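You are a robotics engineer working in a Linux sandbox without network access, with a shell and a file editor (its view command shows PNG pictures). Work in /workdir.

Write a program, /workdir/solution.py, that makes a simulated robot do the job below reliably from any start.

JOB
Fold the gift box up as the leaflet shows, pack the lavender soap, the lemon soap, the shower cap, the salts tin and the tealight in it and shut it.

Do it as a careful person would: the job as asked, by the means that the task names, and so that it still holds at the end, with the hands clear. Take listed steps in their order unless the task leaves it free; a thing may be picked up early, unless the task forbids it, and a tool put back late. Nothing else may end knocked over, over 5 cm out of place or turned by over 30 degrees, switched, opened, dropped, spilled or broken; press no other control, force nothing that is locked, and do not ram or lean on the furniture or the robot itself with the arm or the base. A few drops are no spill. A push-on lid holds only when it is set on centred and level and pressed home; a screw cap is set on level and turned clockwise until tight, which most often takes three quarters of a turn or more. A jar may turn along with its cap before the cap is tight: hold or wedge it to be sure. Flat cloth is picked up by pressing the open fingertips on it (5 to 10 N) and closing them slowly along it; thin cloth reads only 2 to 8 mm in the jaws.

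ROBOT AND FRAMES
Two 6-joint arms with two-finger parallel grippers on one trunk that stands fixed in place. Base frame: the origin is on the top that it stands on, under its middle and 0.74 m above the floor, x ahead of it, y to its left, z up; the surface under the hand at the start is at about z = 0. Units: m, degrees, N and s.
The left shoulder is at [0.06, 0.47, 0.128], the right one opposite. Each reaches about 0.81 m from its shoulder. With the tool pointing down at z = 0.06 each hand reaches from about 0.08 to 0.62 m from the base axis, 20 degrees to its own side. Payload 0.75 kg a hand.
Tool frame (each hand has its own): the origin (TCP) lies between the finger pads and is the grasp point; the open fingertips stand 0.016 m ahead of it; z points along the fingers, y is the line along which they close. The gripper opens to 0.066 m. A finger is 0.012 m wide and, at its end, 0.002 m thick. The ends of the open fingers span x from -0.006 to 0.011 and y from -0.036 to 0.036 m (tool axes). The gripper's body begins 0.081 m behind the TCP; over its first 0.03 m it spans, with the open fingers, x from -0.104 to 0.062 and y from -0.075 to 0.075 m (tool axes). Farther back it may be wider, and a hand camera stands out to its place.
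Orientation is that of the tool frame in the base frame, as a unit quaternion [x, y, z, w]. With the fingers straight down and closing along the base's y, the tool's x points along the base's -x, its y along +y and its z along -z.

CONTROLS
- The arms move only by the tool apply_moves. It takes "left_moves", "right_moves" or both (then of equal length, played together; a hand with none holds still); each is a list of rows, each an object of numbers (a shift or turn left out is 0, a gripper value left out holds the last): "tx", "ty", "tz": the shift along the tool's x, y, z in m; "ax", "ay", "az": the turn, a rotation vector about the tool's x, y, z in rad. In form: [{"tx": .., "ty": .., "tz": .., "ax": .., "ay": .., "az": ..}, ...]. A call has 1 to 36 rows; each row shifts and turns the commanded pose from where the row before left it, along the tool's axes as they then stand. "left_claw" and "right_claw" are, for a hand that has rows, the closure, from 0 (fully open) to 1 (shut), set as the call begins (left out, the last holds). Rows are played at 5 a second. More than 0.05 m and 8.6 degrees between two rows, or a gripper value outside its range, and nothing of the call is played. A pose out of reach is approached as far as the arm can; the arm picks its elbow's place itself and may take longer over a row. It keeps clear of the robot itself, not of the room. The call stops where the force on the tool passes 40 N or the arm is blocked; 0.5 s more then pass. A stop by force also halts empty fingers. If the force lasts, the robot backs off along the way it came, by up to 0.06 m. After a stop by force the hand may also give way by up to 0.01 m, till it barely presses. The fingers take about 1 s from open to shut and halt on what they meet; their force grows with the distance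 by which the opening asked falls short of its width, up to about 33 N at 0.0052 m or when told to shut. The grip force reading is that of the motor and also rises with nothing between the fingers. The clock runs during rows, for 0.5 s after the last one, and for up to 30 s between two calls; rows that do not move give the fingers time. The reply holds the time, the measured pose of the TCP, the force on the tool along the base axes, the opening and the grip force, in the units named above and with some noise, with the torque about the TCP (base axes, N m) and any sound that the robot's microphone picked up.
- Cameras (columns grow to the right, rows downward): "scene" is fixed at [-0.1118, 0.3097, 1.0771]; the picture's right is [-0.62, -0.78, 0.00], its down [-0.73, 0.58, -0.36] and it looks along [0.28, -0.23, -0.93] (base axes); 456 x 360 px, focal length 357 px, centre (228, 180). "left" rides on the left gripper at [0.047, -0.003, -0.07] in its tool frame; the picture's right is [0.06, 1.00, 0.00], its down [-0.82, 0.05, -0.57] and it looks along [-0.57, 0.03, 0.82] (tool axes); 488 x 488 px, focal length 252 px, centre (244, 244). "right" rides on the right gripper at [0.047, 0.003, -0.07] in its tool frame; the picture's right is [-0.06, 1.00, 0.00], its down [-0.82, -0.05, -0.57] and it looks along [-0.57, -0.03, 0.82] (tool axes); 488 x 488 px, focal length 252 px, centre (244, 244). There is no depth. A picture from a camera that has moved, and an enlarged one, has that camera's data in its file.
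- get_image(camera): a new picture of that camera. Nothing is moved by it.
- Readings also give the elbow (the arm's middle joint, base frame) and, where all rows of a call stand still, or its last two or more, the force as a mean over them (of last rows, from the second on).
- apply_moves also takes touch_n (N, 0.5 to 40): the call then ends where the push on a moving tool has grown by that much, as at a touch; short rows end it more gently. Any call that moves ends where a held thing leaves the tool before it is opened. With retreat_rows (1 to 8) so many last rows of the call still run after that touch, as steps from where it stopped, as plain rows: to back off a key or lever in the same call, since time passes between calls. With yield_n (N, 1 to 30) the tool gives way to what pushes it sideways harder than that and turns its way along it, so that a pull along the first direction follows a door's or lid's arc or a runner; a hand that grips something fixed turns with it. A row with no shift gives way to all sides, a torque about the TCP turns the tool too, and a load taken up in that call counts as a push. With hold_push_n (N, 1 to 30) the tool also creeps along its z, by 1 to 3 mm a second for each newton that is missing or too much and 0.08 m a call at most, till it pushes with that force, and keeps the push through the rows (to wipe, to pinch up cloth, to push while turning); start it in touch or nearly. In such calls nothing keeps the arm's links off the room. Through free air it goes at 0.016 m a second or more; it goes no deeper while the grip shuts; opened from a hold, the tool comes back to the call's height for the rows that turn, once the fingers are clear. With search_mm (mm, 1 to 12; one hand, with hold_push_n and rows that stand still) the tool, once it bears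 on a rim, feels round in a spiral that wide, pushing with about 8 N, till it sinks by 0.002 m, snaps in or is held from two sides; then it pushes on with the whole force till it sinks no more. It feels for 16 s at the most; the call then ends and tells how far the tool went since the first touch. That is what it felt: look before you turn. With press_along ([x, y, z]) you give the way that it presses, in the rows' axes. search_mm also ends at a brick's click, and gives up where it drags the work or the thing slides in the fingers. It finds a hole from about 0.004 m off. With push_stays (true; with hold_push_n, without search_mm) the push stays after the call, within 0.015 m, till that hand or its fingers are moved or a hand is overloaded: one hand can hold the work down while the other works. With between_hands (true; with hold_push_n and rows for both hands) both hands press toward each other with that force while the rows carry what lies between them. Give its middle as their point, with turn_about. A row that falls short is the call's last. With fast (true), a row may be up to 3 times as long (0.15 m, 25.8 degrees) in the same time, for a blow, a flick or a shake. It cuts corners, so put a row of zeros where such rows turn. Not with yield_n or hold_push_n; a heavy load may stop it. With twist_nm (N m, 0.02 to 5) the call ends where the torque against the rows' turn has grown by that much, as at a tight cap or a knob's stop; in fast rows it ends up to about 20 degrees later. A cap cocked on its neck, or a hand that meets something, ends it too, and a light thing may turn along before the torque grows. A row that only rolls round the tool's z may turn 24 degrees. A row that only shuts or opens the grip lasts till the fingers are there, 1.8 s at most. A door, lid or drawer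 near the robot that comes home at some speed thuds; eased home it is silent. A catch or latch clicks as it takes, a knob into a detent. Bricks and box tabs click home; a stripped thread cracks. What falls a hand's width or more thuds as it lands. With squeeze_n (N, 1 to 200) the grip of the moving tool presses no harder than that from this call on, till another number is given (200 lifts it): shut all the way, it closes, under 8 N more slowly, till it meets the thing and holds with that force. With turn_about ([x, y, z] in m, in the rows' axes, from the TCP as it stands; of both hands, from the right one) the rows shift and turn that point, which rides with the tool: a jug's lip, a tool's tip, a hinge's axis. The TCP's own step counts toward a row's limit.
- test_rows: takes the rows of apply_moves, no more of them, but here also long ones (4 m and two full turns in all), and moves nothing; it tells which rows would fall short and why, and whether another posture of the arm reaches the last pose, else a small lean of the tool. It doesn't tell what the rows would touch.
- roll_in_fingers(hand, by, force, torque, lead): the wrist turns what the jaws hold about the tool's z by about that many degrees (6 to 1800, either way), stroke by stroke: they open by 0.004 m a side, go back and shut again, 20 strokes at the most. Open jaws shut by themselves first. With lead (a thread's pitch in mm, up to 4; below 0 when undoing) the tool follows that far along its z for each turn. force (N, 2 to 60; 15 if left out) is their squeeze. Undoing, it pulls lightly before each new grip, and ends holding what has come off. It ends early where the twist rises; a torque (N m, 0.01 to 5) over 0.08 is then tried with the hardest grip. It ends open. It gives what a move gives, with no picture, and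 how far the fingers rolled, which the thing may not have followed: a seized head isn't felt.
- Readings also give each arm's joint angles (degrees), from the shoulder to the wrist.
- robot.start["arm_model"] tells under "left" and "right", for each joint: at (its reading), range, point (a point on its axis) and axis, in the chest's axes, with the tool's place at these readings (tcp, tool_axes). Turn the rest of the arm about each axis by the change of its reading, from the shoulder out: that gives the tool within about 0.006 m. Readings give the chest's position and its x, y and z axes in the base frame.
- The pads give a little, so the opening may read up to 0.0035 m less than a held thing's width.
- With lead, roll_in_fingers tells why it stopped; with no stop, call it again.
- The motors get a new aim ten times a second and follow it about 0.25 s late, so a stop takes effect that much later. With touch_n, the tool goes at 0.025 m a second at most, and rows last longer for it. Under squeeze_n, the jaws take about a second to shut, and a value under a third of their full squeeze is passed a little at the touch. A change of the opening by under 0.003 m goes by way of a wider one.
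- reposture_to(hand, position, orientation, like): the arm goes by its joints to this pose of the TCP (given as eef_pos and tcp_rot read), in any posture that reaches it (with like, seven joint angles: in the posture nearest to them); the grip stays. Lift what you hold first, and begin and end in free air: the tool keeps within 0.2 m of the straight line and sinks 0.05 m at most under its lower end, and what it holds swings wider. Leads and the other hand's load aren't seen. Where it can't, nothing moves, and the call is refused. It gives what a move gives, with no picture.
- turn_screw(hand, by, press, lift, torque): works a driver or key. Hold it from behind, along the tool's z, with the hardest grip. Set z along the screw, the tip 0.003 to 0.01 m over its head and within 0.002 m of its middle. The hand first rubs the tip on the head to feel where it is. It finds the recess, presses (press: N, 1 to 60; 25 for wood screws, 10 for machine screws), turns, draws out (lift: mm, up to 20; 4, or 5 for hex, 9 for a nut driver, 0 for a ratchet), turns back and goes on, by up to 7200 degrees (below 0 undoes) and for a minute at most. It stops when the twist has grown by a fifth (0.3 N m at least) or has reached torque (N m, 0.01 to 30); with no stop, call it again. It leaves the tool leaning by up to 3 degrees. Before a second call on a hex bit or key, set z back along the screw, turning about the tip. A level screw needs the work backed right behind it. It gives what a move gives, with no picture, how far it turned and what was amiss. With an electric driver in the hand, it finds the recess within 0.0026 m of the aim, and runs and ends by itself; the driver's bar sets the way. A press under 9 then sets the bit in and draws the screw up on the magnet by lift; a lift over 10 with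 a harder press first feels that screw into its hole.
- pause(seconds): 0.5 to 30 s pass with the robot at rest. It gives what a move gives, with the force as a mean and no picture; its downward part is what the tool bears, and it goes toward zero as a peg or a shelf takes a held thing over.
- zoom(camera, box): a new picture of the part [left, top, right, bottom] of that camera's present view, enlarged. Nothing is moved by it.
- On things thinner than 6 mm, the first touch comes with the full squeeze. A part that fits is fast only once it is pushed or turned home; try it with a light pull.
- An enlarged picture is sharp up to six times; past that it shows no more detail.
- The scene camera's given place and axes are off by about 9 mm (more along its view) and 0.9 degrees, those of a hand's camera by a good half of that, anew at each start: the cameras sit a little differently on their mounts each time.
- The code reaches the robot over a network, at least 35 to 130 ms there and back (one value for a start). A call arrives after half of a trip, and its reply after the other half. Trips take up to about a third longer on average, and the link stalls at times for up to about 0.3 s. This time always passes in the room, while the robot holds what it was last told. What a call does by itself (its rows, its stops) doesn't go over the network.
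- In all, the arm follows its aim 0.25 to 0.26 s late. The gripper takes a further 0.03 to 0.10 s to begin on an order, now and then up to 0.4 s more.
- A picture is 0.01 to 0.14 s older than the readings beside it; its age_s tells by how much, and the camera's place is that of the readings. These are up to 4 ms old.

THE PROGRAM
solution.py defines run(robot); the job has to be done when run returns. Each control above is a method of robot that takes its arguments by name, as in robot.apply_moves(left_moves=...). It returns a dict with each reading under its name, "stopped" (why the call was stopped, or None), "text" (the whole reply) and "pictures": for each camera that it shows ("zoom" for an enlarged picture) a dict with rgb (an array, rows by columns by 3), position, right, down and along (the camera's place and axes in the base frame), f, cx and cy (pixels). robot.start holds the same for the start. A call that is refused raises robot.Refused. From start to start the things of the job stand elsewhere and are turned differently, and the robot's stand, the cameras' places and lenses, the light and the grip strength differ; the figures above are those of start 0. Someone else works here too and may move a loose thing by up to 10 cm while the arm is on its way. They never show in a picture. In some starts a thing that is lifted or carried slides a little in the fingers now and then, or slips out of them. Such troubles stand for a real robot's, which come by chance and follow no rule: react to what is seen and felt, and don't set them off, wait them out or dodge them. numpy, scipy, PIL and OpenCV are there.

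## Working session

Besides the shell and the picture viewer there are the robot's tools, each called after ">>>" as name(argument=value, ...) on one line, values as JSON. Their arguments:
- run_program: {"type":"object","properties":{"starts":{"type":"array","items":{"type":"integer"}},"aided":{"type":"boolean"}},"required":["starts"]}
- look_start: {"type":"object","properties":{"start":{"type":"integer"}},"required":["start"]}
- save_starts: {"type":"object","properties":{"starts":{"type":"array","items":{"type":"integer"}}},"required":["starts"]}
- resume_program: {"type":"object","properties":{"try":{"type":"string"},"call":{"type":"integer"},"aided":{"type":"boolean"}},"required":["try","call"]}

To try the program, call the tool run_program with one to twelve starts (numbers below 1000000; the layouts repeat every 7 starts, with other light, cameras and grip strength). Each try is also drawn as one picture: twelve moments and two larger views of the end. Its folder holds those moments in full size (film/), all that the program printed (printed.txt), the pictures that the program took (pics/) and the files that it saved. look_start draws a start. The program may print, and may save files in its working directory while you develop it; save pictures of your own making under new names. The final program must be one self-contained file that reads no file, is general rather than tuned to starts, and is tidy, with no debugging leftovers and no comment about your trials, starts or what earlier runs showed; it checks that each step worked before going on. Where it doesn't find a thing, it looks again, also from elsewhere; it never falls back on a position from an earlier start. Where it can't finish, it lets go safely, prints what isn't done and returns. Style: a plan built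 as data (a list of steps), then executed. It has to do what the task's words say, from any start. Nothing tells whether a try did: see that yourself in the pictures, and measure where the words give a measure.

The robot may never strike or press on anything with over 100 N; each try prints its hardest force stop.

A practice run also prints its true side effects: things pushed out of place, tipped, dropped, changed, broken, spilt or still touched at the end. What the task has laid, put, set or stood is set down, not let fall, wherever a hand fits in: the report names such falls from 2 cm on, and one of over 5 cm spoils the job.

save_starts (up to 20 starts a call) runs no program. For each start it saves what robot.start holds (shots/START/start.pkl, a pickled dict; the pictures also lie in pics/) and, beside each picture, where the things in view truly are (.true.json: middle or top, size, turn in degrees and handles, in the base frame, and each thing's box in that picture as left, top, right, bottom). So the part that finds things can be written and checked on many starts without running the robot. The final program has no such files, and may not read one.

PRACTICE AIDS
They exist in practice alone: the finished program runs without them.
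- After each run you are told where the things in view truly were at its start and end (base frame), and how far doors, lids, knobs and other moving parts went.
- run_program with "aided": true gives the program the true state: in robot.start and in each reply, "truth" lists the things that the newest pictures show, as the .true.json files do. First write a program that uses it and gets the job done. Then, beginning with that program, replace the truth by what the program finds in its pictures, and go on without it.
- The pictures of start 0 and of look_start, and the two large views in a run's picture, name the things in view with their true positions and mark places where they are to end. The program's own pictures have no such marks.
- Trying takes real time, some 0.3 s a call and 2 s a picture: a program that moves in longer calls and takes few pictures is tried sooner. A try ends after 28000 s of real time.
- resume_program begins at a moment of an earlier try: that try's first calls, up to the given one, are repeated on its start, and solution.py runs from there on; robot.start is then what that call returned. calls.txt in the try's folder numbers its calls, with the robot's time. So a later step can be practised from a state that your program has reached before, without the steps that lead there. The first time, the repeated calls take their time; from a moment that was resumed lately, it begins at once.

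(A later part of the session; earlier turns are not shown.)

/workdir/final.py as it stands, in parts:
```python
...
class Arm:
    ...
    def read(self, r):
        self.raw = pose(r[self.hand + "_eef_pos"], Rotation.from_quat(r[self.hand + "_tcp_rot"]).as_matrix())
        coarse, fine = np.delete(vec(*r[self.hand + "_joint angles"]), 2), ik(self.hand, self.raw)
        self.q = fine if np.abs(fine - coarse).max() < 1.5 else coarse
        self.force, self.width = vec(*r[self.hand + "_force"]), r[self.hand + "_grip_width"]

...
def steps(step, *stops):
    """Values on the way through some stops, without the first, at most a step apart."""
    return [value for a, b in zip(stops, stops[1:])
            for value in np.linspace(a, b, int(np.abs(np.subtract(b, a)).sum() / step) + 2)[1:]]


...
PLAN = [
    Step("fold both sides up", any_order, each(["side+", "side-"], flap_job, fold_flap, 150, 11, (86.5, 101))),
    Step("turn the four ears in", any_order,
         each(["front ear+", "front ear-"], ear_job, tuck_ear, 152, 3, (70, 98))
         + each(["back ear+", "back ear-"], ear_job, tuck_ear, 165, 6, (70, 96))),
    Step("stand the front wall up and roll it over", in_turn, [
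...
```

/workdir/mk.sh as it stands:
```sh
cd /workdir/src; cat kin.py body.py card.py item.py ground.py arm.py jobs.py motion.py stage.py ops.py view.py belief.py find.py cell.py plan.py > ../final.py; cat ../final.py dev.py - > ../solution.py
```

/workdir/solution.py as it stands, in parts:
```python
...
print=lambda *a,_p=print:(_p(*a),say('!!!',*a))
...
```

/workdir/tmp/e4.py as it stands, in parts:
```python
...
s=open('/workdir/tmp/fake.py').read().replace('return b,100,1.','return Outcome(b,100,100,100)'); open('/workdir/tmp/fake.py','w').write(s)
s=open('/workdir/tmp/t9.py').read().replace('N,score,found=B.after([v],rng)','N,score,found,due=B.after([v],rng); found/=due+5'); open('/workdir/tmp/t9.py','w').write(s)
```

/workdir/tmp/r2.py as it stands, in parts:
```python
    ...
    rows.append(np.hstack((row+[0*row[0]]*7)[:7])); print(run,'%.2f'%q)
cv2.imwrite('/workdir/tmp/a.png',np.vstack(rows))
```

```bash
cd /workdir; python3 - <<'EOF'
p='/workdir/src/kin.py'; s=open(p).read()
doc='''"""Fold the gift box, pack the five items in it and shut it.

PLAN, at the end of this file, lists the steps. The cameras track a model of the card; for each part of a step the box
is slid to where both hands can work on it, one hand pins it while the other folds, and the outcome is measured."""
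'''
if not s.startswith('"""'): open(p,'w').write(doc+s)
EOF
sh mk.sh </dev/null; cp final.py solution.py; cp final.py old/final_095.py; python3 -c "import solution; print(len(solution.PLAN))"; head -8 solution.py
```

```text
7
"""Fold the gift box, pack the five items in it and shut it.

PLAN, at the end of this file, lists the steps. The cameras track a model of the card; for each part of a step the box
is slid to where both hands can work on it, one hand pins it while the other folds, and the outcome is measured."""
import collections
import contextlib
import copy
import functools
```

>>> run_program(starts=[64,66,67,69,70,71,72,73,74,75,76,77], aided=false)

```text
start 64: the program ran to its end; ended at 1269 s after 595 calls; force stops 0; side effects: none; picture: runs/095_start64/film.png
truly, at the start (base frame, m): gift box middle [0.151, -0.222, 0.002], turned 4.0 degrees; lavender soap middle [0.271, 0.378, 0.01], turned 110.0 degrees; lemon soap middle [0.108, 0.326, 0.01], turned -141.0 degrees; shower cap middle [0.199, 0.511, 0.009], turned 153.0 degrees; salts tin middle [0.151, 0.216, 0.01], turned 77.0 degrees; tealight middle [0.241, 0.302, 0.009], turned 86.0 degrees; gift box right lid wing middle [0.251, 0.02, 0.002], turned to 0.0 degrees (shut 90.0, open 0.0); gift box right back ear middle [0.27, -0.096, 0.002], turned to 0.0 degrees (shut 90.0, open 0.0); gift box lid middle [0.134, 0.009, 0.002], turned to 0.0 degrees (shut 90.0, open 0.0); gift box back wall middle [0.142, -0.104, 0.002], turned to -0.0 degrees (shut 90.0, open 0.0); gift box lid flap middle [0.126, 0.117, 0.002], turned to 0.0 degrees (shut 90.0, open 0.0); gift box right side middle [0.278, -0.213, 0.002], turned to 0.0 degrees (shut 90.0, open 0.0); gift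 box left lid wing middle [0.016, 0.004, 0.002], turned to 0.0 degrees (shut 90.0, open 0.0); gift box left back ear middle [0.015, -0.114, 0.002], turned to 0.0 degrees (shut 90.0, open 0.0); gift box right front ear middle [0.287, -0.33, 0.002], turned to -0.0 degrees (shut 90.0, open 0.0); gift box left side middle [0.023, -0.231, 0.002], turned to 0.0 degrees (shut 90.0, open 0.0)
truly, at the end (base frame, m): gift box wall top middle [0.199, -0.147, 0.055], turned to 81.0 degrees (shut 90.0, open 0.0); gift box front wall middle [0.199, -0.15, 0.028], turned to 89.5 degrees (shut 90.0, open 0.0); gift box lid flap middle [0.201, -0.138, 0.031], turned to 87.0 degrees (shut 90.0, open 0.0)
truly, parts that move: gift box right lid wing turns from 90 (shut) to 0 (open) degrees: 0 at the start, 0 to 157.1 on the way, 91.6 at the end; gift box right back ear turns from 90 (shut) to 0 (open) degrees: 0 at the start, -50.4 to 164 on the way, 89.5 at the end; gift box lid turns from 90 (shut) to 0 (open) degrees: 0 at the start, -1.5 to 92.7 on the way, 92.7 at the end; gift box back wall turns from 90 (shut) to 0 (open) degrees: -0 at the start, -0.1 to 90.5 on the way, 87.6 at the end; gift box lid flap turns from 90 (shut) to 0 (open) degrees: 0 at the start, 0 to 116.5 on the way, 87 at the end; gift box right side turns from 90 (shut) to 0 (open) degrees: 0 at the start, 0 to 152.4 on the way, 90.2 at the end; gift box left lid wing turns from 90 (shut) to 0 (open) degrees: 0 at the start, 0 to 158.4 on the way, 88.9 at the end; gift box left back ear turns from 90 (shut) to 0 (open) degrees: 0 at the start, -44.2 to 163.5 on the way, 89.5 at the end
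The box is folded, packed and shut.

start 66: the program ran to its end; ended at 1256 s after 581 calls; force stops 0; side effects: none; picture: runs/095_start66/film.png
truly, at the start (base frame, m): gift box middle [0.202, -0.157, 0.002], turned -30.0 degrees; lavender soap middle [0.126, 0.351, 0.01], turned 108.0 degrees; gift box inside top [0.203, -0.155, 0.003], turned -30.0 degrees; lemon soap middle [0.159, 0.256, 0.01], turned -164.0 degrees; shower cap middle [0.273, 0.477, 0.009], turned 134.0 degrees; salts tin middle [0.063, 0.103, 0.01], turned 71.0 degrees; tealight middle [0.319, 0.234, 0.009], turned 76.0 degrees; gift box right front ear middle [0.254, -0.323, 0.002], turned to -0.0 degrees (shut 90.0, open 0.0); gift box right side middle [0.313, -0.221, 0.002], turned to 0.0 degrees (shut 90.0, open 0.0); gift box inner wall middle [0.113, -0.31, 0.002], turned to -0.0 degrees (shut 90.0, open 0.0); gift box wall top middle [0.128, -0.285, 0.002], turned to -0.0 degrees (shut 90.0, open 0.0); gift box lid flap middle [0.373, 0.137, 0.002], turned to 0.0 degrees (shut 90.0, open 0.0); gift box front wall middle [0.143, -0.259, 0.002], turned to -0.0 degrees (shut 90.0, open 0.0); gift box right back ear middle [0.372, -0.12, 0.002], turned to 0.0 degrees (shut 90.0, open 0.0); gift box left lid wing middle [0.218, 0.105, 0.002], turned to 0.0 degrees (shut 90.0, open 0.0)
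truly, at the end (base frame, m): gift box wall top middle [0.189, -0.157, 0.055], turned to 81.0 degrees (shut 90.0, open 0.0); gift box inner wall middle [0.189, -0.153, 0.03], turned to 98.1 degrees (shut 90.0, open 0.0)
truly, parts that move: gift box right front ear turns from 90 (shut) to 0 (open) degrees: -0 at the start, -27.9 to 152.5 on the way, 89.6 at the end; gift box right side turns from 90 (shut) to 0 (open) degrees: 0 at the start, 0 to 146.8 on the way, 89.6 at the end; gift box inner wall turns from 90 (shut) to 0 (open) degrees: -0 at the start, -0 to 100.4 on the way, 98.1 at the end; gift box wall top turns from 90 (shut) to 0 (open) degrees: -0 at the start, -0 to 97.6 on the way, 81 at the end; gift box lid flap turns from 90 (shut) to 0 (open) degrees: 0 at the start, 0 to 128.4 on the way, 85.9 at the end; gift box front wall turns from 90 (shut) to 0 (open) degrees: -0 at the start, -0 to 90.5 on the way, 89.5 at the end; gift box right back ear turns from 90 (shut) to 0 (open) degrees: 0 at the start, -27.9 to 164.7 on the way, 90 at the end; gift box left lid wing turns from 90 (shut) to 0 (open) degrees: 0 at the start, 0 to 156.9 on the way, 88.3 at the end
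The box is folded, packed and shut.

start 67: the program ran to its end; ended at 1799 s after 860 calls; force stops 1, the hardest at 44 N; side effects: none; picture: runs/095_start67/film.png
truly, at the start (base frame, m): gift box middle [0.229, -0.203, 0.002], turned -8.0 degrees; lavender soap middle [0.191, 0.353, 0.01], turned 120.0 degrees; gift box inside top [0.229, -0.201, 0.003], turned -8.0 degrees; lemon soap middle [0.132, 0.243, 0.01], turned -162.0 degrees; shower cap middle [0.236, 0.468, 0.009], turned -178.0 degrees; salts tin middle [0.221, 0.24, 0.01], turned 62.0 degrees; tealight middle [0.394, 0.271, 0.009], turned 116.0 degrees; gift box lid middle [0.261, 0.026, 0.002], turned to 0.0 degrees (shut 90.0, open 0.0); gift box right lid wing middle [0.378, 0.013, 0.002], turned to 0.0 degrees (shut 90.0, open 0.0); gift box back wall middle [0.245, -0.086, 0.002], turned to -0.0 degrees (shut 90.0, open 0.0); gift box right back ear middle [0.372, -0.105, 0.002], turned to 0.0 degrees (shut 90.0, open 0.0); gift box lid flap middle [0.277, 0.133, 0.002], turned to 0.0 degrees (shut 90.0, open 0.0); gift box left lid wing middle [0.145, 0.046, 0.002], turned to 0.0 degrees (shut 90.0, open 0.0); gift box left back ear middle [0.118, -0.068, 0.002], turned to 0.0 degrees (shut 90.0, open 0.0); gift box right side middle [0.355, -0.221, 0.002], turned to 0.0 degrees (shut 90.0, open 0.0); gift box left side middle [0.102, -0.185, 0.002], turned to 0.0 degrees (shut 90.0, open 0.0)
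truly, at the end (base frame, m): gift box middle [0.29, -0.118, 0.002], turned -9.0 degrees; lavender soap middle [0.191, 0.353, 0.01], turned 120.0 degrees; gift box inside top [0.291, -0.117, 0.003], turned -9.0 degrees; lemon soap middle [0.132, 0.243, 0.01], turned -162.0 degrees; shower cap middle [0.236, 0.468, 0.009], turned -178.0 degrees; salts tin middle [0.009, 0.249, 0.01], turned 33.0 degrees; tealight middle [0.093, 0.091, 0.009], turned 56.0 degrees; gift box inner wall middle [0.267, -0.271, 0.047], turned to 46.6 degrees (shut 90.0, open 0.0); gift box wall top middle [0.268, -0.261, 0.02], turned to 9.9 degrees (shut 90.0, open 0.0); gift box right front ear middle [0.348, -0.218, 0.028], turned to 87.1 degrees (shut 90.0, open 0.0); gift box front wall middle [0.273, -0.234, 0.01], turned to 18.7 degrees (shut 90.0, open 0.0); gift box lid flap middle [0.343, 0.218, 0.002], turned to 0.0 degrees (shut 90.0, open 0.0); gift box left front ear middle [0.205, -0.196, 0.029], turned to 86.1 degrees (shut 90.0, open 0.0); gift box right side middle [0.391, -0.134, 0.028], turned to 90.0 degrees (shut 90.0, open 0.0); gift box left lid wing middle [0.21, 0.132, 0.002], turned to 0.0 degrees (shut 90.0, open 0.0)
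truly, parts that move: gift box lid turns from 90 (shut) to 0 (open) degrees: 0 at the start, -0.2 to 0 on the way, -0 at the end; gift box right lid wing turns from 90 (shut) to 0 (open) degrees: 0 at the start, 0 to 0.4 on the way, 0.3 at the end; gift box back wall turns from 90 (shut) to 0 (open) degrees: -0 at the start, -0.1 to 0.4 on the way, -0 at the end; gift box right back ear turns from 90 (shut) to 0 (open) degrees: 0 at the start, -46.2 to 163.2 on the way, 91.8 at the end; gift box lid flap turns from 90 (shut) to 0 (open) degrees: 0 at the start, 0 to 0.2 on the way, 0 at the end; gift box left lid wing turns from 90 (shut) to 0 (open) degrees: 0 at the start, 0 to 0.2 on the way, 0 at the end; gift box left back ear turns from 90 (shut) to 0 (open) degrees: 0 at the start, -50.8 to 164.3 on the way, 87.9 at the end; gift box right side turns from 90 (shut) to 0 (open) degrees: 0 at the start, 0 to 151.3 on the way, 90 at the end
stand the front wall up and roll it over: stopped in row 5 (right hand): the force on the tool passed its limit at 44 N (the readings are from after the stop); the commanded pose is now the measured one
Stopped (trying again and again has not helped). Not done: stand the front wall up and roll it over; fold the lid's wings and flap up; pack the five items; see that wings and flap still stand; raise the back wall and shut the lid.

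start 69: the program ran to its end; ended at 130 s after 44 calls; force stops 0; side effects: none; picture: runs/095_start69/film.png
truly, at the start (base frame, m): gift box middle [0.168, -0.202, 0.002], turned 2.0 degrees; lavender soap middle [0.171, 0.356, 0.01], turned 118.0 degrees; gift box inside top [0.168, -0.2, 0.003], turned 2.0 degrees; lemon soap middle [0.089, 0.291, 0.01], turned 177.0 degrees; shower cap middle [0.256, 0.416, 0.009], turned 179.0 degrees; salts tin middle [0.187, 0.232, 0.01], turned 62.0 degrees; tealight middle [0.293, 0.212, 0.009], turned 121.0 degrees; gift box right front ear middle [0.3, -0.315, 0.002], turned to -0.0 degrees (shut 90.0, open 0.0); gift box inner wall middle [0.174, -0.379, 0.002], turned to -0.0 degrees (shut 90.0, open 0.0); gift box wall top middle [0.173, -0.35, 0.002], turned to -0.0 degrees (shut 90.0, open 0.0); gift box front wall middle [0.172, -0.32, 0.002], turned to -0.0 degrees (shut 90.0, open 0.0); gift box right side middle [0.296, -0.198, 0.002], turned to 0.0 degrees (shut 90.0, open 0.0); gift box lid flap middle [0.157, 0.138, 0.002], turned to 0.0 degrees (shut 90.0, open 0.0); gift box left front ear middle [0.044, -0.323, 0.002], turned to -0.0 degrees (shut 90.0, open 0.0)
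truly, at the end (base frame, m): gift box middle [0.168, -0.202, 0.002], turned 2.0 degrees; lavender soap middle [0.171, 0.356, 0.01], turned 118.0 degrees; gift box inside top [0.168, -0.2, 0.003], turned 2.0 degrees; lemon soap middle [0.089, 0.291, 0.01], turned 177.0 degrees; shower cap middle [0.256, 0.416, 0.009], turned 179.0 degrees; salts tin middle [0.187, 0.232, 0.01], turned 62.0 degrees; tealight middle [0.293, 0.212, 0.009], turned 121.0 degrees; gift box inner wall middle [0.174, -0.379, 0.002], turned to -0.0 degrees (shut 90.0, open 0.0); gift box right front ear middle [0.3, -0.315, 0.002], turned to -0.0 degrees (shut 90.0, open 0.0); gift box wall top middle [0.173, -0.35, 0.002], turned to -0.0 degrees (shut 90.0, open 0.0); gift box front wall middle [0.172, -0.32, 0.002], turned to -0.0 degrees (shut 90.0, open 0.0); gift box right side middle [0.296, -0.198, 0.002], turned to 0.0 degrees (shut 90.0, open 0.0); gift box left front ear middle [0.044, -0.323, 0.002], turned to -0.0 degrees (shut 90.0, open 0.0)
truly, parts that move: gift box right front ear turns from 90 (shut) to 0 (open) degrees: -0 at the start, -0 to -0 on the way, -0 at the end; gift box inner wall turns from 90 (shut) to 0 (open) degrees: -0 at the start, -0 to -0 on the way, -0 at the end; gift box wall top turns from 90 (shut) to 0 (open) degrees: -0 at the start, -0 to -0 on the way, -0 at the end; gift box front wall turns from 90 (shut) to 0 (open) degrees: -0 at the start, -0 to -0 on the way, -0 at the end; gift box right side turns from 90 (shut) to 0 (open) degrees: 0 at the start, 0 to 0 on the way, 0 at the end; gift box lid flap turns from 90 (shut) to 0 (open) degrees: 0 at the start, 0 to 0 on the way, 0 at the end; gift box left front ear turns from 90 (shut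) to 0 (open) degrees: -0 at the start, -0 to -0 on the way, -0 at the end; gift box right lid wing turns from 90 (shut) to 0 (open) degrees: 0 at the start, 0 to 0 on the way, 0 at the end
Stopped (the blank is not to be found). Not done: fold both sides up; turn the four ears in; stand the front wall up and roll it over; fold the lid's wings and flap up; pack the five items; see that wings and flap still stand; raise the back wall and shut the lid.

start 70: the program ran to its end; ended at 1258 s after 593 calls; force stops 0; side effects: none; picture: runs/095_start70/film.png
truly, at the start (base frame, m): gift box middle [0.054, 0.174, 0.002], turned 177.0 degrees; lavender soap middle [-0.007, -0.293, 0.01], turned -89.0 degrees; gift box inside top [0.054, 0.172, 0.003], turned 177.0 degrees; lemon soap middle [0.235, -0.161, 0.01], turned 27.0 degrees; shower cap middle [0.214, -0.365, 0.009], turned -2.0 degrees; salts tin middle [0.139, -0.264, 0.01], turned -96.0 degrees; tealight middle [0.06, -0.262, 0.009], turned -76.0 degrees; leaflet middle [0.428, 0.255, 0.133], turned -89.0 degrees; gift box left front ear middle [0.187, 0.285, 0.002], turned to -0.0 degrees (shut 90.0, open 0.0); socket cup middle [0.32, -0.11, 0.018], turned -98.0 degrees; gift box inner wall middle [0.062, 0.351, 0.002], turned to -0.0 degrees (shut 90.0, open 0.0); gift box wall top middle [0.061, 0.322, 0.002], turned to -0.0 degrees (shut 90.0, open 0.0)
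truly, at the end (base frame, m): gift box middle [0.182, 0.05, 0.002], turned 177.0 degrees; leaflet middle [0.428, 0.255, 0.133], turned -89.0 degrees; gift box wall top middle [0.186, 0.139, 0.055], turned to 81.5 degrees (shut 90.0, open 0.0); gift box inner wall middle [0.186, 0.135, 0.029], turned to 97.7 degrees (shut 90.0, open 0.0); gift box lid flap middle [0.186, 0.13, 0.029], turned to 86.3 degrees (shut 90.0, open 0.0); socket cup middle [0.32, -0.11, 0.018], turned -98.0 degrees
truly, parts that move: gift box left front ear turns from 90 (shut) to 0 (open) degrees: -0 at the start, -27.9 to 151.8 on the way, 89.6 at the end; gift box inner wall turns from 90 (shut) to 0 (open) degrees: -0 at the start, -0 to 109.4 on the way, 97.7 at the end; gift box wall top turns from 90 (shut) to 0 (open) degrees: -0 at the start, -0 to 97.4 on the way, 81.5 at the end; gift box left side turns from 90 (shut) to 0 (open) degrees: 0 at the start, 0 to 146.4 on the way, 89.5 at the end; gift box front wall turns from 90 (shut) to 0 (open) degrees: -0 at the start, -0 to 90.6 on the way, 89.5 at the end; gift box left back ear turns from 90 (shut) to 0 (open) degrees: 0 at the start, -27.9 to 163.4 on the way, 90.1 at the end; gift box left lid wing turns from 90 (shut) to 0 (open) degrees: 0 at the start, 0 to 161.9 on the way, 89.9 at the end; gift box back wall turns from 90 (shut) to 0 (open) degrees: -0 at the start, -0.1 to 90.5 on the way, 87.7 at the end
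The box is folded, packed and shut.

start 71: the program ran to its end; ended at 1246 s after 601 calls; force stops 0; side effects: none; picture: runs/095_start71/film.png
truly, at the start (base frame, m): gift box middle [0.151, -0.222, 0.002], turned 4.0 degrees; lavender soap middle [0.271, 0.378, 0.01], turned 110.0 degrees; gift box inside top [0.15, -0.22, 0.003], turned 4.0 degrees; lemon soap middle [0.108, 0.326, 0.01], turned -141.0 degrees; shower cap middle [0.199, 0.511, 0.009], turned 153.0 degrees; salts tin middle [0.151, 0.215, 0.01], turned 77.0 degrees; tealight middle [0.241, 0.302, 0.009], turned 86.0 degrees; gift box right lid wing middle [0.251, 0.02, 0.002], turned to 0.0 degrees (shut 90.0, open 0.0); gift box right back ear middle [0.27, -0.096, 0.002], turned to 0.0 degrees (shut 90.0, open 0.0); gift box lid middle [0.134, 0.009, 0.002], turned to 0.0 degrees (shut 90.0, open 0.0); gift box back wall middle [0.142, -0.104, 0.002], turned to -0.0 degrees (shut 90.0, open 0.0); gift box lid flap middle [0.126, 0.117, 0.002], turned to 0.0 degrees (shut 90.0, open 0.0); gift box right side middle [0.278, -0.213, 0.002], turned to 0.0 degrees (shut 90.0, open 0.0); gift box left lid wing middle [0.016, 0.004, 0.002], turned to 0.0 degrees (shut 90.0, open 0.0); gift box left back ear middle [0.014, -0.114, 0.002], turned to 0.0 degrees (shut 90.0, open 0.0); gift box right front ear middle [0.287, -0.33, 0.002], turned to -0.0 degrees (shut 90.0, open 0.0)
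truly, at the end (base frame, m): gift box wall top middle [0.163, -0.155, 0.055], turned to 81.4 degrees (shut 90.0, open 0.0); gift box inner wall middle [0.163, -0.151, 0.029], turned to 97.8 degrees (shut 90.0, open 0.0)
truly, parts that move: gift box right lid wing turns from 90 (shut) to 0 (open) degrees: 0 at the start, 0 to 158.8 on the way, 89.5 at the end; gift box right back ear turns from 90 (shut) to 0 (open) degrees: 0 at the start, -50.3 to 163.7 on the way, 89.5 at the end; gift box lid turns from 90 (shut) to 0 (open) degrees: 0 at the start, -1.5 to 94.4 on the way, 94.4 at the end; gift box back wall turns from 90 (shut) to 0 (open) degrees: -0 at the start, -0.4 to 90.5 on the way, 87.7 at the end; gift box lid flap turns from 90 (shut) to 0 (open) degrees: 0 at the start, 0 to 116.5 on the way, 85.4 at the end; gift box right side turns from 90 (shut) to 0 (open) degrees: 0 at the start, 0 to 152.4 on the way, 89.8 at the end; gift box left lid wing turns from 90 (shut) to 0 (open) degrees: 0 at the start, 0 to 160.3 on the way, 93.7 at the end; gift box left back ear turns from 90 (shut) to 0 (open) degrees: 0 at the start, -36.5 to 161.7 on the way, 90 at the end
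The box is folded, packed and shut.

start 72: the program ran to its end; ended at 1513 s after 743 calls; force stops 0; side effects: none; picture: runs/095_start72/film.png
truly, at the start (base frame, m): gift box middle [0.076, 0.246, 0.002], turned 147.0 degrees; lavender soap middle [0.069, -0.32, 0.01], turned -84.0 degrees; gift box inside top [0.075, 0.245, 0.003], turned 147.0 degrees; lemon soap middle [0.124, -0.169, 0.01], turned 20.0 degrees; shower cap middle [0.216, -0.44, 0.009], turned -2.0 degrees; salts tin middle [0.205, -0.09, 0.01], turned -101.0 degrees; tealight middle [0.041, -0.141, 0.009], turned -80.0 degrees; leaflet middle [0.457, 0.246, 0.133], turned -92.0 degrees; socket cup middle [0.32, -0.11, 0.018], turned -98.0 degrees; gift box inner wall middle [0.172, 0.396, 0.002], turned to -0.0 degrees (shut 90.0, open 0.0); gift box left front ear middle [0.247, 0.276, 0.002], turned to -0.0 degrees (shut 90.0, open 0.0); gift box wall top middle [0.156, 0.371, 0.002], turned to -0.0 degrees (shut 90.0, open 0.0); gift box front wall middle [0.14, 0.346, 0.002], turned to -0.0 degrees (shut 90.0, open 0.0); gift box left side middle [0.184, 0.177, 0.002], turned to 0.0 degrees (shut 90.0, open 0.0)
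truly, at the end (base frame, m): leaflet middle [0.457, 0.246, 0.133], turned -92.0 degrees; gift box wall top middle [0.182, 0.191, 0.055], turned to 81.2 degrees (shut 90.0, open 0.0); gift box front wall middle [0.182, 0.194, 0.028], turned to 89.5 degrees (shut 90.0, open 0.0); gift box inner wall middle [0.182, 0.187, 0.03], turned to 97.9 degrees (shut 90.0, open 0.0); gift box lid flap middle [0.182, 0.182, 0.027], turned to 85.9 degrees (shut 90.0, open 0.0); gift box left side middle [0.281, 0.099, 0.028], turned to 89.8 degrees (shut 90.0, open 0.0); gift box left lid wing middle [0.275, 0.095, 0.031], turned to 95.0 degrees (shut 90.0, open 0.0); socket cup middle [0.32, -0.11, 0.018], turned -98.0 degrees
truly, parts that move: gift box inner wall turns from 90 (shut) to 0 (open) degrees: -0 at the start, -0.5 to 99.9 on the way, 97.9 at the end; gift box left front ear turns from 90 (shut) to 0 (open) degrees: -0 at the start, -55.9 to 152.5 on the way, 89.6 at the end; gift box wall top turns from 90 (shut) to 0 (open) degrees: -0 at the start, -0 to 97.9 on the way, 81.2 at the end; gift box front wall turns from 90 (shut) to 0 (open) degrees: -0 at the start, -0 to 90.5 on the way, 89.5 at the end; gift box left side turns from 90 (shut) to 0 (open) degrees: 0 at the start, 0 to 153.9 on the way, 89.8 at the end; gift box left back ear turns from 90 (shut) to 0 (open) degrees: 0 at the start, -55.9 to 161.5 on the way, 89.5 at the end; gift box back wall turns from 90 (shut) to 0 (open) degrees: -0 at the start, -0.3 to 90.5 on the way, 87.7 at the end; gift box right side turns from 90 (shut) to 0 (open) degrees: 0 at the start, 0 to 149.4 on the way, 89.6 at the end
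fold the lid's wings and flap up: a pose was out of reach
The box is folded, packed and shut.

start 73: the program ran to its end; ended at 1316 s after 630 calls; force stops 2, the hardest at 40 N; side effects: none; picture: runs/095_start73/film.png
truly, at the start (base frame, m): gift box middle [0.202, -0.157, 0.002], turned -30.0 degrees; lavender soap middle [0.125, 0.351, 0.01], turned 108.0 degrees; gift box inside top [0.203, -0.155, 0.003], turned -30.0 degrees; lemon soap middle [0.158, 0.256, 0.01], turned -164.0 degrees; shower cap middle [0.273, 0.477, 0.009], turned 134.0 degrees; salts tin middle [0.063, 0.103, 0.01], turned 71.0 degrees; tealight middle [0.318, 0.235, 0.009], turned 76.0 degrees; gift box lid middle [0.318, 0.043, 0.002], turned to 0.0 degrees (shut 90.0, open 0.0); gift box back wall middle [0.262, -0.055, 0.002], turned to -0.0 degrees (shut 90.0, open 0.0); gift box left lid wing middle [0.218, 0.105, 0.002], turned to 0.0 degrees (shut 90.0, open 0.0); gift box left back ear middle [0.151, 0.009, 0.002], turned to 0.0 degrees (shut 90.0, open 0.0); gift box right lid wing middle [0.422, -0.013, 0.002], turned to 0.0 degrees (shut 90.0, open 0.0); gift box lid flap middle [0.373, 0.137, 0.002], turned to 0.0 degrees (shut 90.0, open 0.0); gift box right back ear middle [0.372, -0.119, 0.002], turned to 0.0 degrees (shut 90.0, open 0.0); gift box left side middle [0.091, -0.092, 0.002], turned to 0.0 degrees (shut 90.0, open 0.0); gift box right side middle [0.313, -0.221, 0.002], turned to 0.0 degrees (shut 90.0, open 0.0)
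truly, at the end (base frame, m): gift box wall top middle [0.192, -0.152, 0.055], turned to 81.4 degrees (shut 90.0, open 0.0); gift box inner wall middle [0.192, -0.148, 0.029], turned to 97.7 degrees (shut 90.0, open 0.0)
truly, parts that move: gift box lid turns from 90 (shut) to 0 (open) degrees: 0 at the start, -1.3 to 93 on the way, 93 at the end; gift box back wall turns from 90 (shut) to 0 (open) degrees: -0 at the start, -0.9 to 90.9 on the way, 87.7 at the end; gift box left lid wing turns from 90 (shut) to 0 (open) degrees: 0 at the start, 0 to 165.6 on the way, 89.2 at the end; gift box left back ear turns from 90 (shut) to 0 (open) degrees: 0 at the start, -35.5 to 161.5 on the way, 89.8 at the end; gift box right lid wing turns from 90 (shut) to 0 (open) degrees: 0 at the start, 0 to 163.1 on the way, 96.2 at the end; gift box lid flap turns from 90 (shut) to 0 (open) degrees: 0 at the start, 0 to 122.3 on the way, 86.8 at the end; gift box right back ear turns from 90 (shut) to 0 (open) degrees: 0 at the start, -64.8 to 165 on the way, 89.5 at the end; gift box left side turns from 90 (shut) to 0 (open) degrees: 0 at the start, 0 to 148.7 on the way, 89.4 at the end
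fold both sides up: stopped in row 2 (left hand): the force on the tool passed its limit at 40 N (the readings are from after the stop); the commanded pose is now the measured one
fold both sides up: stopped in row 2 (left hand): the force on the tool passed its limit at 40 N (the readings are from after the stop); the commanded pose is now the measured one
The box is folded, packed and shut.

start 74: the program ran to its end; ended at 1122 s after 529 calls; force stops 0; side effects: none; picture: runs/095_start74/film.png
truly, at the start (base frame, m): gift box middle [0.229, -0.203, 0.002], turned -8.0 degrees; lavender soap middle [0.191, 0.353, 0.01], turned 120.0 degrees; gift box inside top [0.229, -0.201, 0.003], turned -8.0 degrees; lemon soap middle [0.132, 0.243, 0.01], turned -162.0 degrees; shower cap middle [0.236, 0.468, 0.009], turned -178.0 degrees; salts tin middle [0.221, 0.24, 0.01], turned 62.0 degrees; tealight middle [0.394, 0.271, 0.009], turned 116.0 degrees; gift box right front ear middle [0.339, -0.337, 0.002], turned to -0.0 degrees (shut 90.0, open 0.0); gift box inner wall middle [0.204, -0.379, 0.002], turned to -0.0 degrees (shut 90.0, open 0.0); gift box wall top middle [0.208, -0.35, 0.002], turned to -0.0 degrees (shut 90.0, open 0.0); gift box front wall middle [0.212, -0.32, 0.002], turned to -0.0 degrees (shut 90.0, open 0.0); gift box right side middle [0.355, -0.221, 0.002], turned to 0.0 degrees (shut 90.0, open 0.0); gift box lid flap middle [0.277, 0.133, 0.002], turned to 0.0 degrees (shut 90.0, open 0.0); gift box left front ear middle [0.085, -0.301, 0.002], turned to -0.0 degrees (shut 90.0, open 0.0); gift box right back ear middle [0.372, -0.105, 0.002], turned to 0.0 degrees (shut 90.0, open 0.0); socket cup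 middle [0.03, 0.16, 0.018], turned 82.0 degrees
truly, at the end (base frame, m): gift box wall top middle [0.203, -0.139, 0.055], turned to 81.1 degrees (shut 90.0, open 0.0); gift box inner wall middle [0.203, -0.135, 0.03], turned to 98.1 degrees (shut 90.0, open 0.0)
truly, parts that move: gift box right front ear turns from 90 (shut) to 0 (open) degrees: -0 at the start, -40 to 152.4 on the way, 89.6 at the end; gift box inner wall turns from 90 (shut) to 0 (open) degrees: -0 at the start, -0 to 109.5 on the way, 98.1 at the end; gift box wall top turns from 90 (shut) to 0 (open) degrees: -0 at the start, -0 to 98.1 on the way, 81.1 at the end; gift box front wall turns from 90 (shut) to 0 (open) degrees: -0 at the start, -0 to 90.5 on the way, 89.5 at the end; gift box right side turns from 90 (shut) to 0 (open) degrees: 0 at the start, 0 to 149.6 on the way, 89.7 at the end; gift box lid flap turns from 90 (shut) to 0 (open) degrees: 0 at the start, 0 to 115.2 on the way, 86.6 at the end; gift box left front ear turns from 90 (shut) to 0 (open) degrees: -0 at the start, -27.9 to 151.7 on the way, 89.6 at the end; gift box right back ear turns from 90 (shut) to 0 (open) degrees: 0 at the start, -39.9 to 163.3 on the way, 89.5 at the end
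The box is folded, packed and shut.

start 75: the program ran to its end; ended at 1649 s after 792 calls; force stops 0; side effects: none; picture: runs/095_start75/film.png
truly, at the start (base frame, m): gift box middle [0.124, 0.208, 0.002], turned 151.0 degrees; lavender soap middle [0.123, -0.231, 0.01], turned -55.0 degrees; gift box inside top [0.123, 0.206, 0.003], turned 151.0 degrees; lemon soap middle [0.263, -0.229, 0.01], turned -5.0 degrees; shower cap middle [0.236, -0.352, 0.009], turned 2.0 degrees; salts tin middle [0.196, -0.109, 0.01], turned -120.0 degrees; tealight middle [0.018, -0.215, 0.009], turned -128.0 degrees; socket cup middle [0.32, -0.11, 0.018], turned -98.0 degrees; gift box left back ear middle [0.179, 0.043, 0.002], turned to 0.0 degrees (shut 90.0, open 0.0); gift box left side middle [0.236, 0.146, 0.002], turned to 0.0 degrees (shut 90.0, open 0.0); gift box left lid wing middle [0.113, -0.055, 0.002], turned to 0.0 degrees (shut 90.0, open 0.0); leaflet middle [0.462, 0.185, 0.133], turned -82.0 degrees; gift box back wall middle [0.067, 0.104, 0.002], turned to -0.0 degrees (shut 90.0, open 0.0); gift box left front ear middle [0.293, 0.249, 0.002], turned to -0.0 degrees (shut 90.0, open 0.0); gift box lid middle [0.012, 0.005, 0.002], turned to 0.0 degrees (shut 90.0, open 0.0); gift box lid flap middle [-0.04, -0.09, 0.002], turned to 0.0 degrees (shut 90.0, open 0.0)
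truly, at the end (base frame, m): leaflet middle [0.462, 0.185, 0.133], turned -82.0 degrees; gift box wall top middle [0.16, 0.136, 0.055], turned to 81.6 degrees (shut 90.0, open 0.0); gift box front wall middle [0.16, 0.139, 0.028], turned to 89.5 degrees (shut 90.0, open 0.0); socket cup middle [0.32, -0.11, 0.018], turned -98.0 degrees; gift box inner wall middle [0.16, 0.132, 0.029], turned to 97.5 degrees (shut 90.0, open 0.0)
truly, parts that move: gift box left back ear turns from 90 (shut) to 0 (open) degrees: 0 at the start, -49.9 to 163.3 on the way, 89.5 at the end; gift box left side turns from 90 (shut) to 0 (open) degrees: 0 at the start, 0 to 152.2 on the way, 89.8 at the end; gift box left lid wing turns from 90 (shut) to 0 (open) degrees: 0 at the start, 0 to 160.9 on the way, 89.8 at the end; gift box back wall turns from 90 (shut) to 0 (open) degrees: -0 at the start, -0.4 to 90.5 on the way, 87.7 at the end; gift box left front ear turns from 90 (shut) to 0 (open) degrees: -0 at the start, -49.9 to 151.1 on the way, 87 at the end; gift box lid turns from 90 (shut) to 0 (open) degrees: 0 at the start, -4.1 to 93.6 on the way, 93.6 at the end; gift box lid flap turns from 90 (shut) to 0 (open) degrees: 0 at the start, -0.1 to 118.5 on the way, 86.2 at the end; gift box wall top turns from 90 (shut) to 0 (open) degrees: -0 at the start, -0 to 103.4 on the way, 81.6 at the end
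stand the front wall up and roll it over: the inner wall does not go down
stand the front wall up and roll it over: the inner wall does not go down
The box is folded, packed and shut.

start 76: the program ran to its end; ended at 1152 s after 539 calls; force stops 0; side effects: none; picture: runs/095_start76/film.png
truly, at the start (base frame, m): gift box middle [0.168, -0.202, 0.002], turned 2.0 degrees; lavender soap middle [0.171, 0.356, 0.01], turned 118.0 degrees; gift box inside top [0.168, -0.2, 0.003], turned 2.0 degrees; lemon soap middle [0.089, 0.291, 0.01], turned 177.0 degrees; shower cap middle [0.256, 0.416, 0.009], turned 179.0 degrees; salts tin middle [0.187, 0.232, 0.01], turned 62.0 degrees; tealight middle [0.293, 0.212, 0.009], turned 121.0 degrees; gift box right front ear middle [0.3, -0.315, 0.002], turned to -0.0 degrees (shut 90.0, open 0.0); gift box inner wall middle [0.174, -0.379, 0.002], turned to -0.0 degrees (shut 90.0, open 0.0); gift box wall top middle [0.173, -0.35, 0.002], turned to -0.0 degrees (shut 90.0, open 0.0); gift box front wall middle [0.172, -0.32, 0.002], turned to -0.0 degrees (shut 90.0, open 0.0); gift box right side middle [0.296, -0.198, 0.002], turned to 0.0 degrees (shut 90.0, open 0.0); gift box left front ear middle [0.044, -0.323, 0.002], turned to -0.0 degrees (shut 90.0, open 0.0)
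truly, at the end (base frame, m): gift box wall top middle [0.187, -0.149, 0.055], turned to 81.7 degrees (shut 90.0, open 0.0); gift box inner wall middle [0.188, -0.146, 0.029], turned to 97.4 degrees (shut 90.0, open 0.0)
truly, parts that move: gift box right front ear turns from 90 (shut) to 0 (open) degrees: -0 at the start, -70.8 to 153.3 on the way, 89.6 at the end; gift box inner wall turns from 90 (shut) to 0 (open) degrees: -0 at the start, -0 to 109.6 on the way, 97.4 at the end; gift box wall top turns from 90 (shut) to 0 (open) degrees: -0 at the start, -0 to 98 on the way, 81.7 at the end; gift box front wall turns from 90 (shut) to 0 (open) degrees: -0 at the start, -0 to 90.5 on the way, 89.5 at the end; gift box right side turns from 90 (shut) to 0 (open) degrees: 0 at the start, 0 to 158.5 on the way, 89.9 at the end; gift box left front ear turns from 90 (shut) to 0 (open) degrees: -0 at the start, -52.2 to 152.9 on the way, 89.6 at the end; gift box lid flap turns from 90 (shut) to 0 (open) degrees: 0 at the start, 0 to 114.7 on the way, 86.1 at the end; gift box right lid wing turns from 90 (shut) to 0 (open) degrees: 0 at the start, 0 to 164.1 on the way, 90.3 at the end
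The box is folded, packed and shut.

start 77: the program ran to its end; ended at 1386 s after 668 calls; force stops 1, the hardest at 44 N; side effects: none; picture: runs/095_start77/film.png
truly, at the start (base frame, m): gift box middle [0.054, 0.174, 0.002], turned 177.0 degrees; lavender soap middle [-0.007, -0.293, 0.01], turned -89.0 degrees; gift box inside top [0.054, 0.172, 0.003], turned 177.0 degrees; lemon soap middle [0.235, -0.161, 0.01], turned 27.0 degrees; shower cap middle [0.214, -0.365, 0.009], turned -2.0 degrees; salts tin middle [0.139, -0.264, 0.01], turned -96.0 degrees; tealight middle [0.06, -0.262, 0.009], turned -76.0 degrees; leaflet middle [0.428, 0.255, 0.133], turned -89.0 degrees; gift box left front ear middle [0.187, 0.285, 0.002], turned to -0.0 degrees (shut 90.0, open 0.0); gift box inner wall middle [0.062, 0.351, 0.002], turned to -0.0 degrees (shut 90.0, open 0.0); gift box wall top middle [0.061, 0.322, 0.002], turned to -0.0 degrees (shut 90.0, open 0.0); gift box left side middle [0.182, 0.168, 0.002], turned to 0.0 degrees (shut 90.0, open 0.0); gift box front wall middle [0.059, 0.292, 0.002], turned to -0.0 degrees (shut 90.0, open 0.0); socket cup middle [0.32, -0.11, 0.018], turned -98.0 degrees
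truly, at the end (base frame, m): leaflet middle [0.435, 0.254, 0.133], turned -89.0 degrees; gift box wall top middle [0.208, 0.166, 0.055], turned to 81.3 degrees (shut 90.0, open 0.0); gift box front wall middle [0.208, 0.169, 0.028], turned to 89.5 degrees (shut 90.0, open 0.0); gift box inner wall middle [0.207, 0.162, 0.03], turned to 97.9 degrees (shut 90.0, open 0.0); gift box lid flap middle [0.207, 0.158, 0.026], turned to 85.4 degrees (shut 90.0, open 0.0)
truly, parts that move: gift box left front ear turns from 90 (shut) to 0 (open) degrees: -0 at the start, -53.6 to 151.9 on the way, 89.6 at the end; gift box inner wall turns from 90 (shut) to 0 (open) degrees: -0 at the start, -0 to 109.4 on the way, 97.9 at the end; gift box wall top turns from 90 (shut) to 0 (open) degrees: -0 at the start, -0 to 98.6 on the way, 81.3 at the end; gift box left side turns from 90 (shut) to 0 (open) degrees: 0 at the start, 0 to 153.2 on the way, 89.9 at the end; gift box front wall turns from 90 (shut) to 0 (open) degrees: -0 at the start, -0 to 90.5 on the way, 89.5 at the end; gift box left back ear turns from 90 (shut) to 0 (open) degrees: 0 at the start, -53.6 to 163.3 on the way, 89.5 at the end; gift box left lid wing turns from 90 (shut) to 0 (open) degrees: 0 at the start, 0 to 158 on the way, 92.4 at the end; gift box back wall turns from 90 (shut) to 0 (open) degrees: -0 at the start, -0.1 to 90.5 on the way, 87.7 at the end
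fold both sides up: stopped in row 4 (left hand): the force on the tool passed its limit at 44 N (the readings are from after the stop); the commanded pose is now the measured one
The box is folded, packed and shut.
```

```bash
cd /workdir; ls runs/095_start69 runs/095_start69/pics | head -70 | tr '\n' ' '; cat runs/095_start69/calls.txt | cut -c1-160 | head -24; f=$(ls runs/095_start69/pics/*.json | head -1); cat $f | cut -c1-600; cat src/view.py
```

```text
runs/095_start69: calls.txt film film.png pics printed.txt solution.py  runs/095_start69/pics: 000_left.json 000_left.png 000_right.json 000_right.png 000_scene.json 000_scene.png 003_left.json 003_left.png 006_right.json 006_right.png 007_scene.json 007_scene.png 009_left.json 009_left.png 012_right.json 012_right.png 014_left.json 014_left.png 017_right.json 017_right.png 018_scene.json 018_scene.png 020_left.json 020_left.png 023_right.json 023_right.png 028_scene.json 028_scene.png 032_left.json 032_left.png 036_right.json 036_right.png 037_scene.json 037_scene.png 039_left.json 039_left.png 042_right.json 042_right.png 044_left.json 044_left.png 047_right.json 047_right.png 048_scene.json 048_scene.png 050_left.json 050_left.png 053_right.json 053_right.png 057_scene.json 057_scene.png 1 6.3 s apply_moves
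2 6.4 s get_image
3 13.3 s apply_moves
4 13.4 s get_image
5 13.6 s get_image
6 18.3 s apply_moves
7 18.3 s get_image
8 23.0 s apply_moves
9 23.1 s get_image
10 27.2 s apply_moves
11 27.3 s get_image
12 31.4 s apply_moves
13 31.5 s get_image
14 31.7 s get_image
15 36.4 s apply_moves
16 36.5 s get_image
17 41.4 s apply_moves
18 41.5 s get_image
19 47.2 s apply_moves
20 53.6 s apply_moves
21 53.7 s get_image
22 78.1 s apply_moves
23 81.7 s apply_moves
24 81.8 s get_image
{"position": [0.226, 0.3693, 0.3861], "right": [-0.0582, 0.9983, 0.0033], "down": [0.8196, 0.0459, 0.571], "along": [0.5699, 0.0359, -0.821], "f": 251.9, "cx": 244.0, "cy": 244.0, "age_s": 0.014}


# ---------------------------------------------------------------- pictures
def ramp(values, low, high):
    return np.clip((values - low) / (high - low), 0, 1)


def disc(size):
    return cv2.getStructuringElement(cv2.MORPH_ELLIPSE, (size, size))


def sample(image, uv):
    """Values of a picture at these places; 0 outside."""
    flat_uv = np.float32(uv - 0.5).reshape(-1, 2)
    padded = np.resize(flat_uv, (len(flat_uv) // 1000 + 1, 1000, 2))
    values = cv2.remap(image, padded, None, cv2.INTER_LINEAR).reshape((-1,) + image.shape[2:])
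    return values[:len(flat_uv)].reshape(uv.shape[:-1] + image.shape[2:])


def camera_pose(picture):
    return pose(picture["position"], Rotation.from_matrix(np.c_[picture["right"], picture["down"], picture["along"]]).as_matrix())


class View:
    """A picture with its colours sorted: teal is the card, and where it is dark the robot hides what lies behind."""

    def __init__(self, camera, picture, q=None):
        self.camera, self.q, self.pose = camera, q, camera_pose(picture)
        self.f, self.centre = picture["f"], vec(picture["cx"], picture["cy"])
        rgb = cv2.GaussianBlur(np.float32(picture["rgb"]), (0, 0), 0.6)
        plain = (rgb.min(2) > 0.72 * rgb.max(2)) & (rgb.min(2) > 90)
        white = np.median(rgb[plain], 0) if plain.sum() > 3000 else np.ones(3)
        self.top = np.float32(250 * white.mean() / white.max())  # where the picture is too bright to show more
        self.rgb = np.minimum(rgb * np.float32(white.mean() / white), self.top)
        self.glare = np.float32(self.rgb.min(2) > self.top - 2)
        self.hsv = cv2.cvtColor(self.rgb / 255, cv2.COLOR_RGB2HSV)
        red, green, blue = np.moveaxis(self.rgb, 2, 0)
        self.tint = green - red - np.maximum(blue - 1.15 * green, 0)
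        self.teal = ramp(self.tint / (green + red + 20), 0.08, 0.24)
        dark = np.uint8((self.rgb.max(2) < (62 if camera in SIGN else 85)) & (self.teal < 0.5))
        self.clear = np.float32(1 - cv2.dilate(cv2.morphologyEx(dark, cv2.MORPH_OPEN, disc(7)), disc(5)))

    def hide_fingers(self, tool, width):
        """Leave out what the camera's own gripper hides."""
        for s in (1, -1):
            outline = vec((0.02, 0.017, -0.022), (0.011, -0.001, 0.017), (-0.002, -0.0015, 0.017), (-0.03, 0.006, -0.064))
            uv = self.project(apply(tool, (outline + width / 2 * Y) * (1, s, 1)))
            corners = np.r_[uv, [(uv[-1, 0], 2000), (2000 * s, 2000), (2000 * s, uv[0, 1])]]
            cv2.fillPoly(self.clear, [np.int32(corners)], 0)

    def hide(self, balls):
        """Leave out what lies behind these balls."""
        depths = (balls[:, :3] - self.pose[:3, 3]) @ self.pose[:3, 2]
        ahead = depths > 0.05
        for uv, radius in zip(self.project(balls[ahead, :3]), self.f * balls[ahead, 3] / depths[ahead]):
            cv2.circle(self.clear, np.int32(uv).tolist(), int(radius) + 1, 0, -1)

    def project(self, points):
        local = (points - self.pose[:3, 3]) @ self.pose[:3, :3]
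        return np.clip(self.centre + self.f * local[..., :2] / np.maximum(local[..., 2:], 1e-4), -9000, 9000)

    def rays(self, uv):
        return np.concatenate([(uv - self.centre) / self.f, np.ones(uv.shape[:-1] + (1,))], -1) @ self.pose[:3, :3].T

    def pixels(self, step):
        rows, columns = self.clear.shape
        return np.mgrid[step / 2:columns:step, step / 2:rows:step].reshape(2, -1).T

    def normals(self, points, directions):
        """Where edges through these points lie in the picture, and the directions square to them."""
        uv = self.project(points)
        along = self.project(points + 1e-4 * directions) - uv
        return uv, along[:, ::-1] * (1, -1) / (np.linalg.norm(along, axis=1)[:, None] + 1e-9)

    def leverage(self, points, normals):
        """How far each edge moves along its normal in the picture, for each part of a twist of its point."""
        local = (points - self.pose[:3, 3]) @ self.pose[:3, :3]
        slope = np.c_[normals, -(normals * local[:, :2]).sum(1) / local[:, 2]] * (self.f / local[:, 2:])
        slope = slope @ self.pose[:3, :3].T
        return np.c_[np.cross(points, slope), slope]


STEPS = np.arange(-44, 44.1, 1.0)


def find_steps(tint, inner, clear, uv, normals, reach):
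    """How far along each normal a region ends, and whether it was found to end within reach."""
    steps = STEPS[np.abs(STEPS) <= reach.max(initial=0) + 4]
    line = uv[:, None] + steps[:, None] * normals[:, None]
    tint, inner, clear = (sample(image, line) for image in (tint, inner, clear))
    fall = tint[:, 2:-4] - tint[:, 4:-2], tint[:, 1:-5] - tint[:, 3:-3], tint[:, 3:-3] - tint[:, 5:-1]
    drop = np.maximum(inner[:, :-6], inner[:, 1:-5]) - np.minimum(inner[:, 4:-2], inner[:, 5:-1])
    far = np.abs(steps[3:-3]) / (reach[:, None] + 1)
    valid = (drop > 0.45) & (fall[0] > fall[1]) & (fall[0] >= fall[2]) & (fall[0] > 6) & (clear[:, :-6] * clear[:, 6:] > 0.9)
    best = np.argmax(valid * (far < 1) * (1.5 - far) * drop, 1)
    here, before, after = (a[np.arange(len(uv)), best] for a in fall)
    found = (valid & (far < 1)).any(1)
    return steps[3:-3][best] + 0.5 * (after - before) / np.maximum(2 * here - before - after, 1e-3) * found, found


# ---------------------------------------------------------------- how the card looks
def make_faces():
    """For each plate the planes that bound it, and which of them are printed teal rather than cut."""
    planes, printed = np.zeros((len(PLATES), 9, 4), "f4"), np.ones((len(PLATES), 9), bool)
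    planes[:] = (0, 0, -1, 0)
    planes[:, 0] = (0, 0, 1, -CARD)
    for k, (_, outline) in enumerate(PLATES):
        for j, (a, b, normal) in enumerate(sides(outline), 2):
            planes[k, j] = (*normal, 0, -normal @ a)
            printed[k, j] = any(inside(other, (a + b) / 2 + 0.0005 * normal) for _, other in PLATES)
    return planes, printed


PLANES, PRINTED = make_faces()
OWNER = np.array([NAMES.index(name) for name, _ in PLATES])
RIMS = np.array([(OWNER[k], x, y, z, dx, dy, 0) for k, (_, outline) in enumerate(PLATES)
                 for x, y, dx, dy in along_sides(outline, 0.007) for z in (0, CARD)])


def lineage(name):
    return [name] + lineage(PANELS[name][0]) if name else []


MOVED_BY = np.array([[hinge in lineage(name) for hinge in HINGES] for name in NAMES])


def cast(places, origin, rays):
    """For each ray, how far it goes till it meets the card, whether it meets a teal face, and which panel."""
    planes = (PLANES @ np.linalg.inv(places[OWNER])).astype("f4")
    height, rate = planes @ np.float32([*origin, 1]), planes[..., :3] @ np.float32(rays.T)
    way = -height[..., None] / np.where(np.abs(rate) < 1e-9, np.float32(1e-9), rate)
    entries = np.where(rate < 0, way, np.float32(0))
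    entry = entries.max(1)
    entry[(entry >= np.where(rate < 0, np.float32(9), way).min(1)) | (entry == 0)] = np.inf
    plate, each = entry.argmin(0), np.arange(len(rays))
    distance = entry[plate, each]
    return distance, PRINTED[plate, entries[plate, :, each].argmax(1)] & np.isfinite(distance), OWNER[plate]


def rim_points(places, rims):
    T = places[rims[:, 0].astype(int)]
    return np.einsum("nij,nj->ni", T[:, :3, :3], rims[:, 1:4]) + T[:, :3, 3], np.einsum("nij,nj->ni", T[:, :3, :3], rims[:, 4:])


def visible_rims(view, places):
    """The pieces of the card's edges where teal ends in this view, turned so that their normals point away from it."""
    uv, normals = view.normals(*rim_points(places, RIMS))
    seen = np.flatnonzero(sample(view.clear, uv + vec(-3.5, 3.5)[:, None, None] * normals).min(0) > 0.9)
    probes = uv[seen] + vec(-1, 1, -2.6, 2.6)[:, None, None] * normals[seen]
    distance, teal, _ = (a.reshape(4, -1) for a in cast(places, view.pose[:3, 3], view.rays(probes).reshape(-1, 3)))
    own = (rim_points(places, RIMS[seen])[0] - view.pose[:3, 3]) @ view.pose[:3, 2]
    good = (teal[0] != teal[1]) & (teal[:2] == teal[2:]).all(0) & (distance.min(0) > own - 0.02)
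    rims = RIMS[seen[good]]
    rims[teal[1, good], 4:] *= -1
    return rims
```

```bash
cd /workdir; cat > tmp/mont.py <<'EOF'
import sys,glob,cv2,numpy as np,os
run=sys.argv[1]; S=int(os.environ.get('S',400)); C=int(os.environ.get('C',3)); fs=sorted(glob.glob(f'/workdir/runs/{run}/pics/*.png'),key=lambda f:int(os.path.basename(f).split('_')[0]))
out=[]
for a in sys.argv[2:]:
    lo,hi=map(int,a.split('-'))
    for f in fs:
        n=os.path.basename(f)
        if lo<=int(n.split('_')[0])<=hi:
            im=cv2.imread(f); k=S/max(im.shape[:2]); im=cv2.resize(im,None,fx=k,fy=k,interpolation=cv2.INTER_AREA); t=np.zeros((S,S,3),'u1'); t[:im.shape[0],:im.shape[1]]=im; cv2.putText(t,n[:-4],(2,14),0,0.5,(255,0,255),1); out.append(t)
while len(out)%C: out.append(out[0]*0)
cv2.imwrite('/workdir/tmp/a.png',np.vstack([np.hstack(out[i:i+C]) for i in range(0,len(out),C)]))
EOF
S=330 C=4 python3 tmp/mont.py 095_start69 3-28
```

```text
(no output)
```

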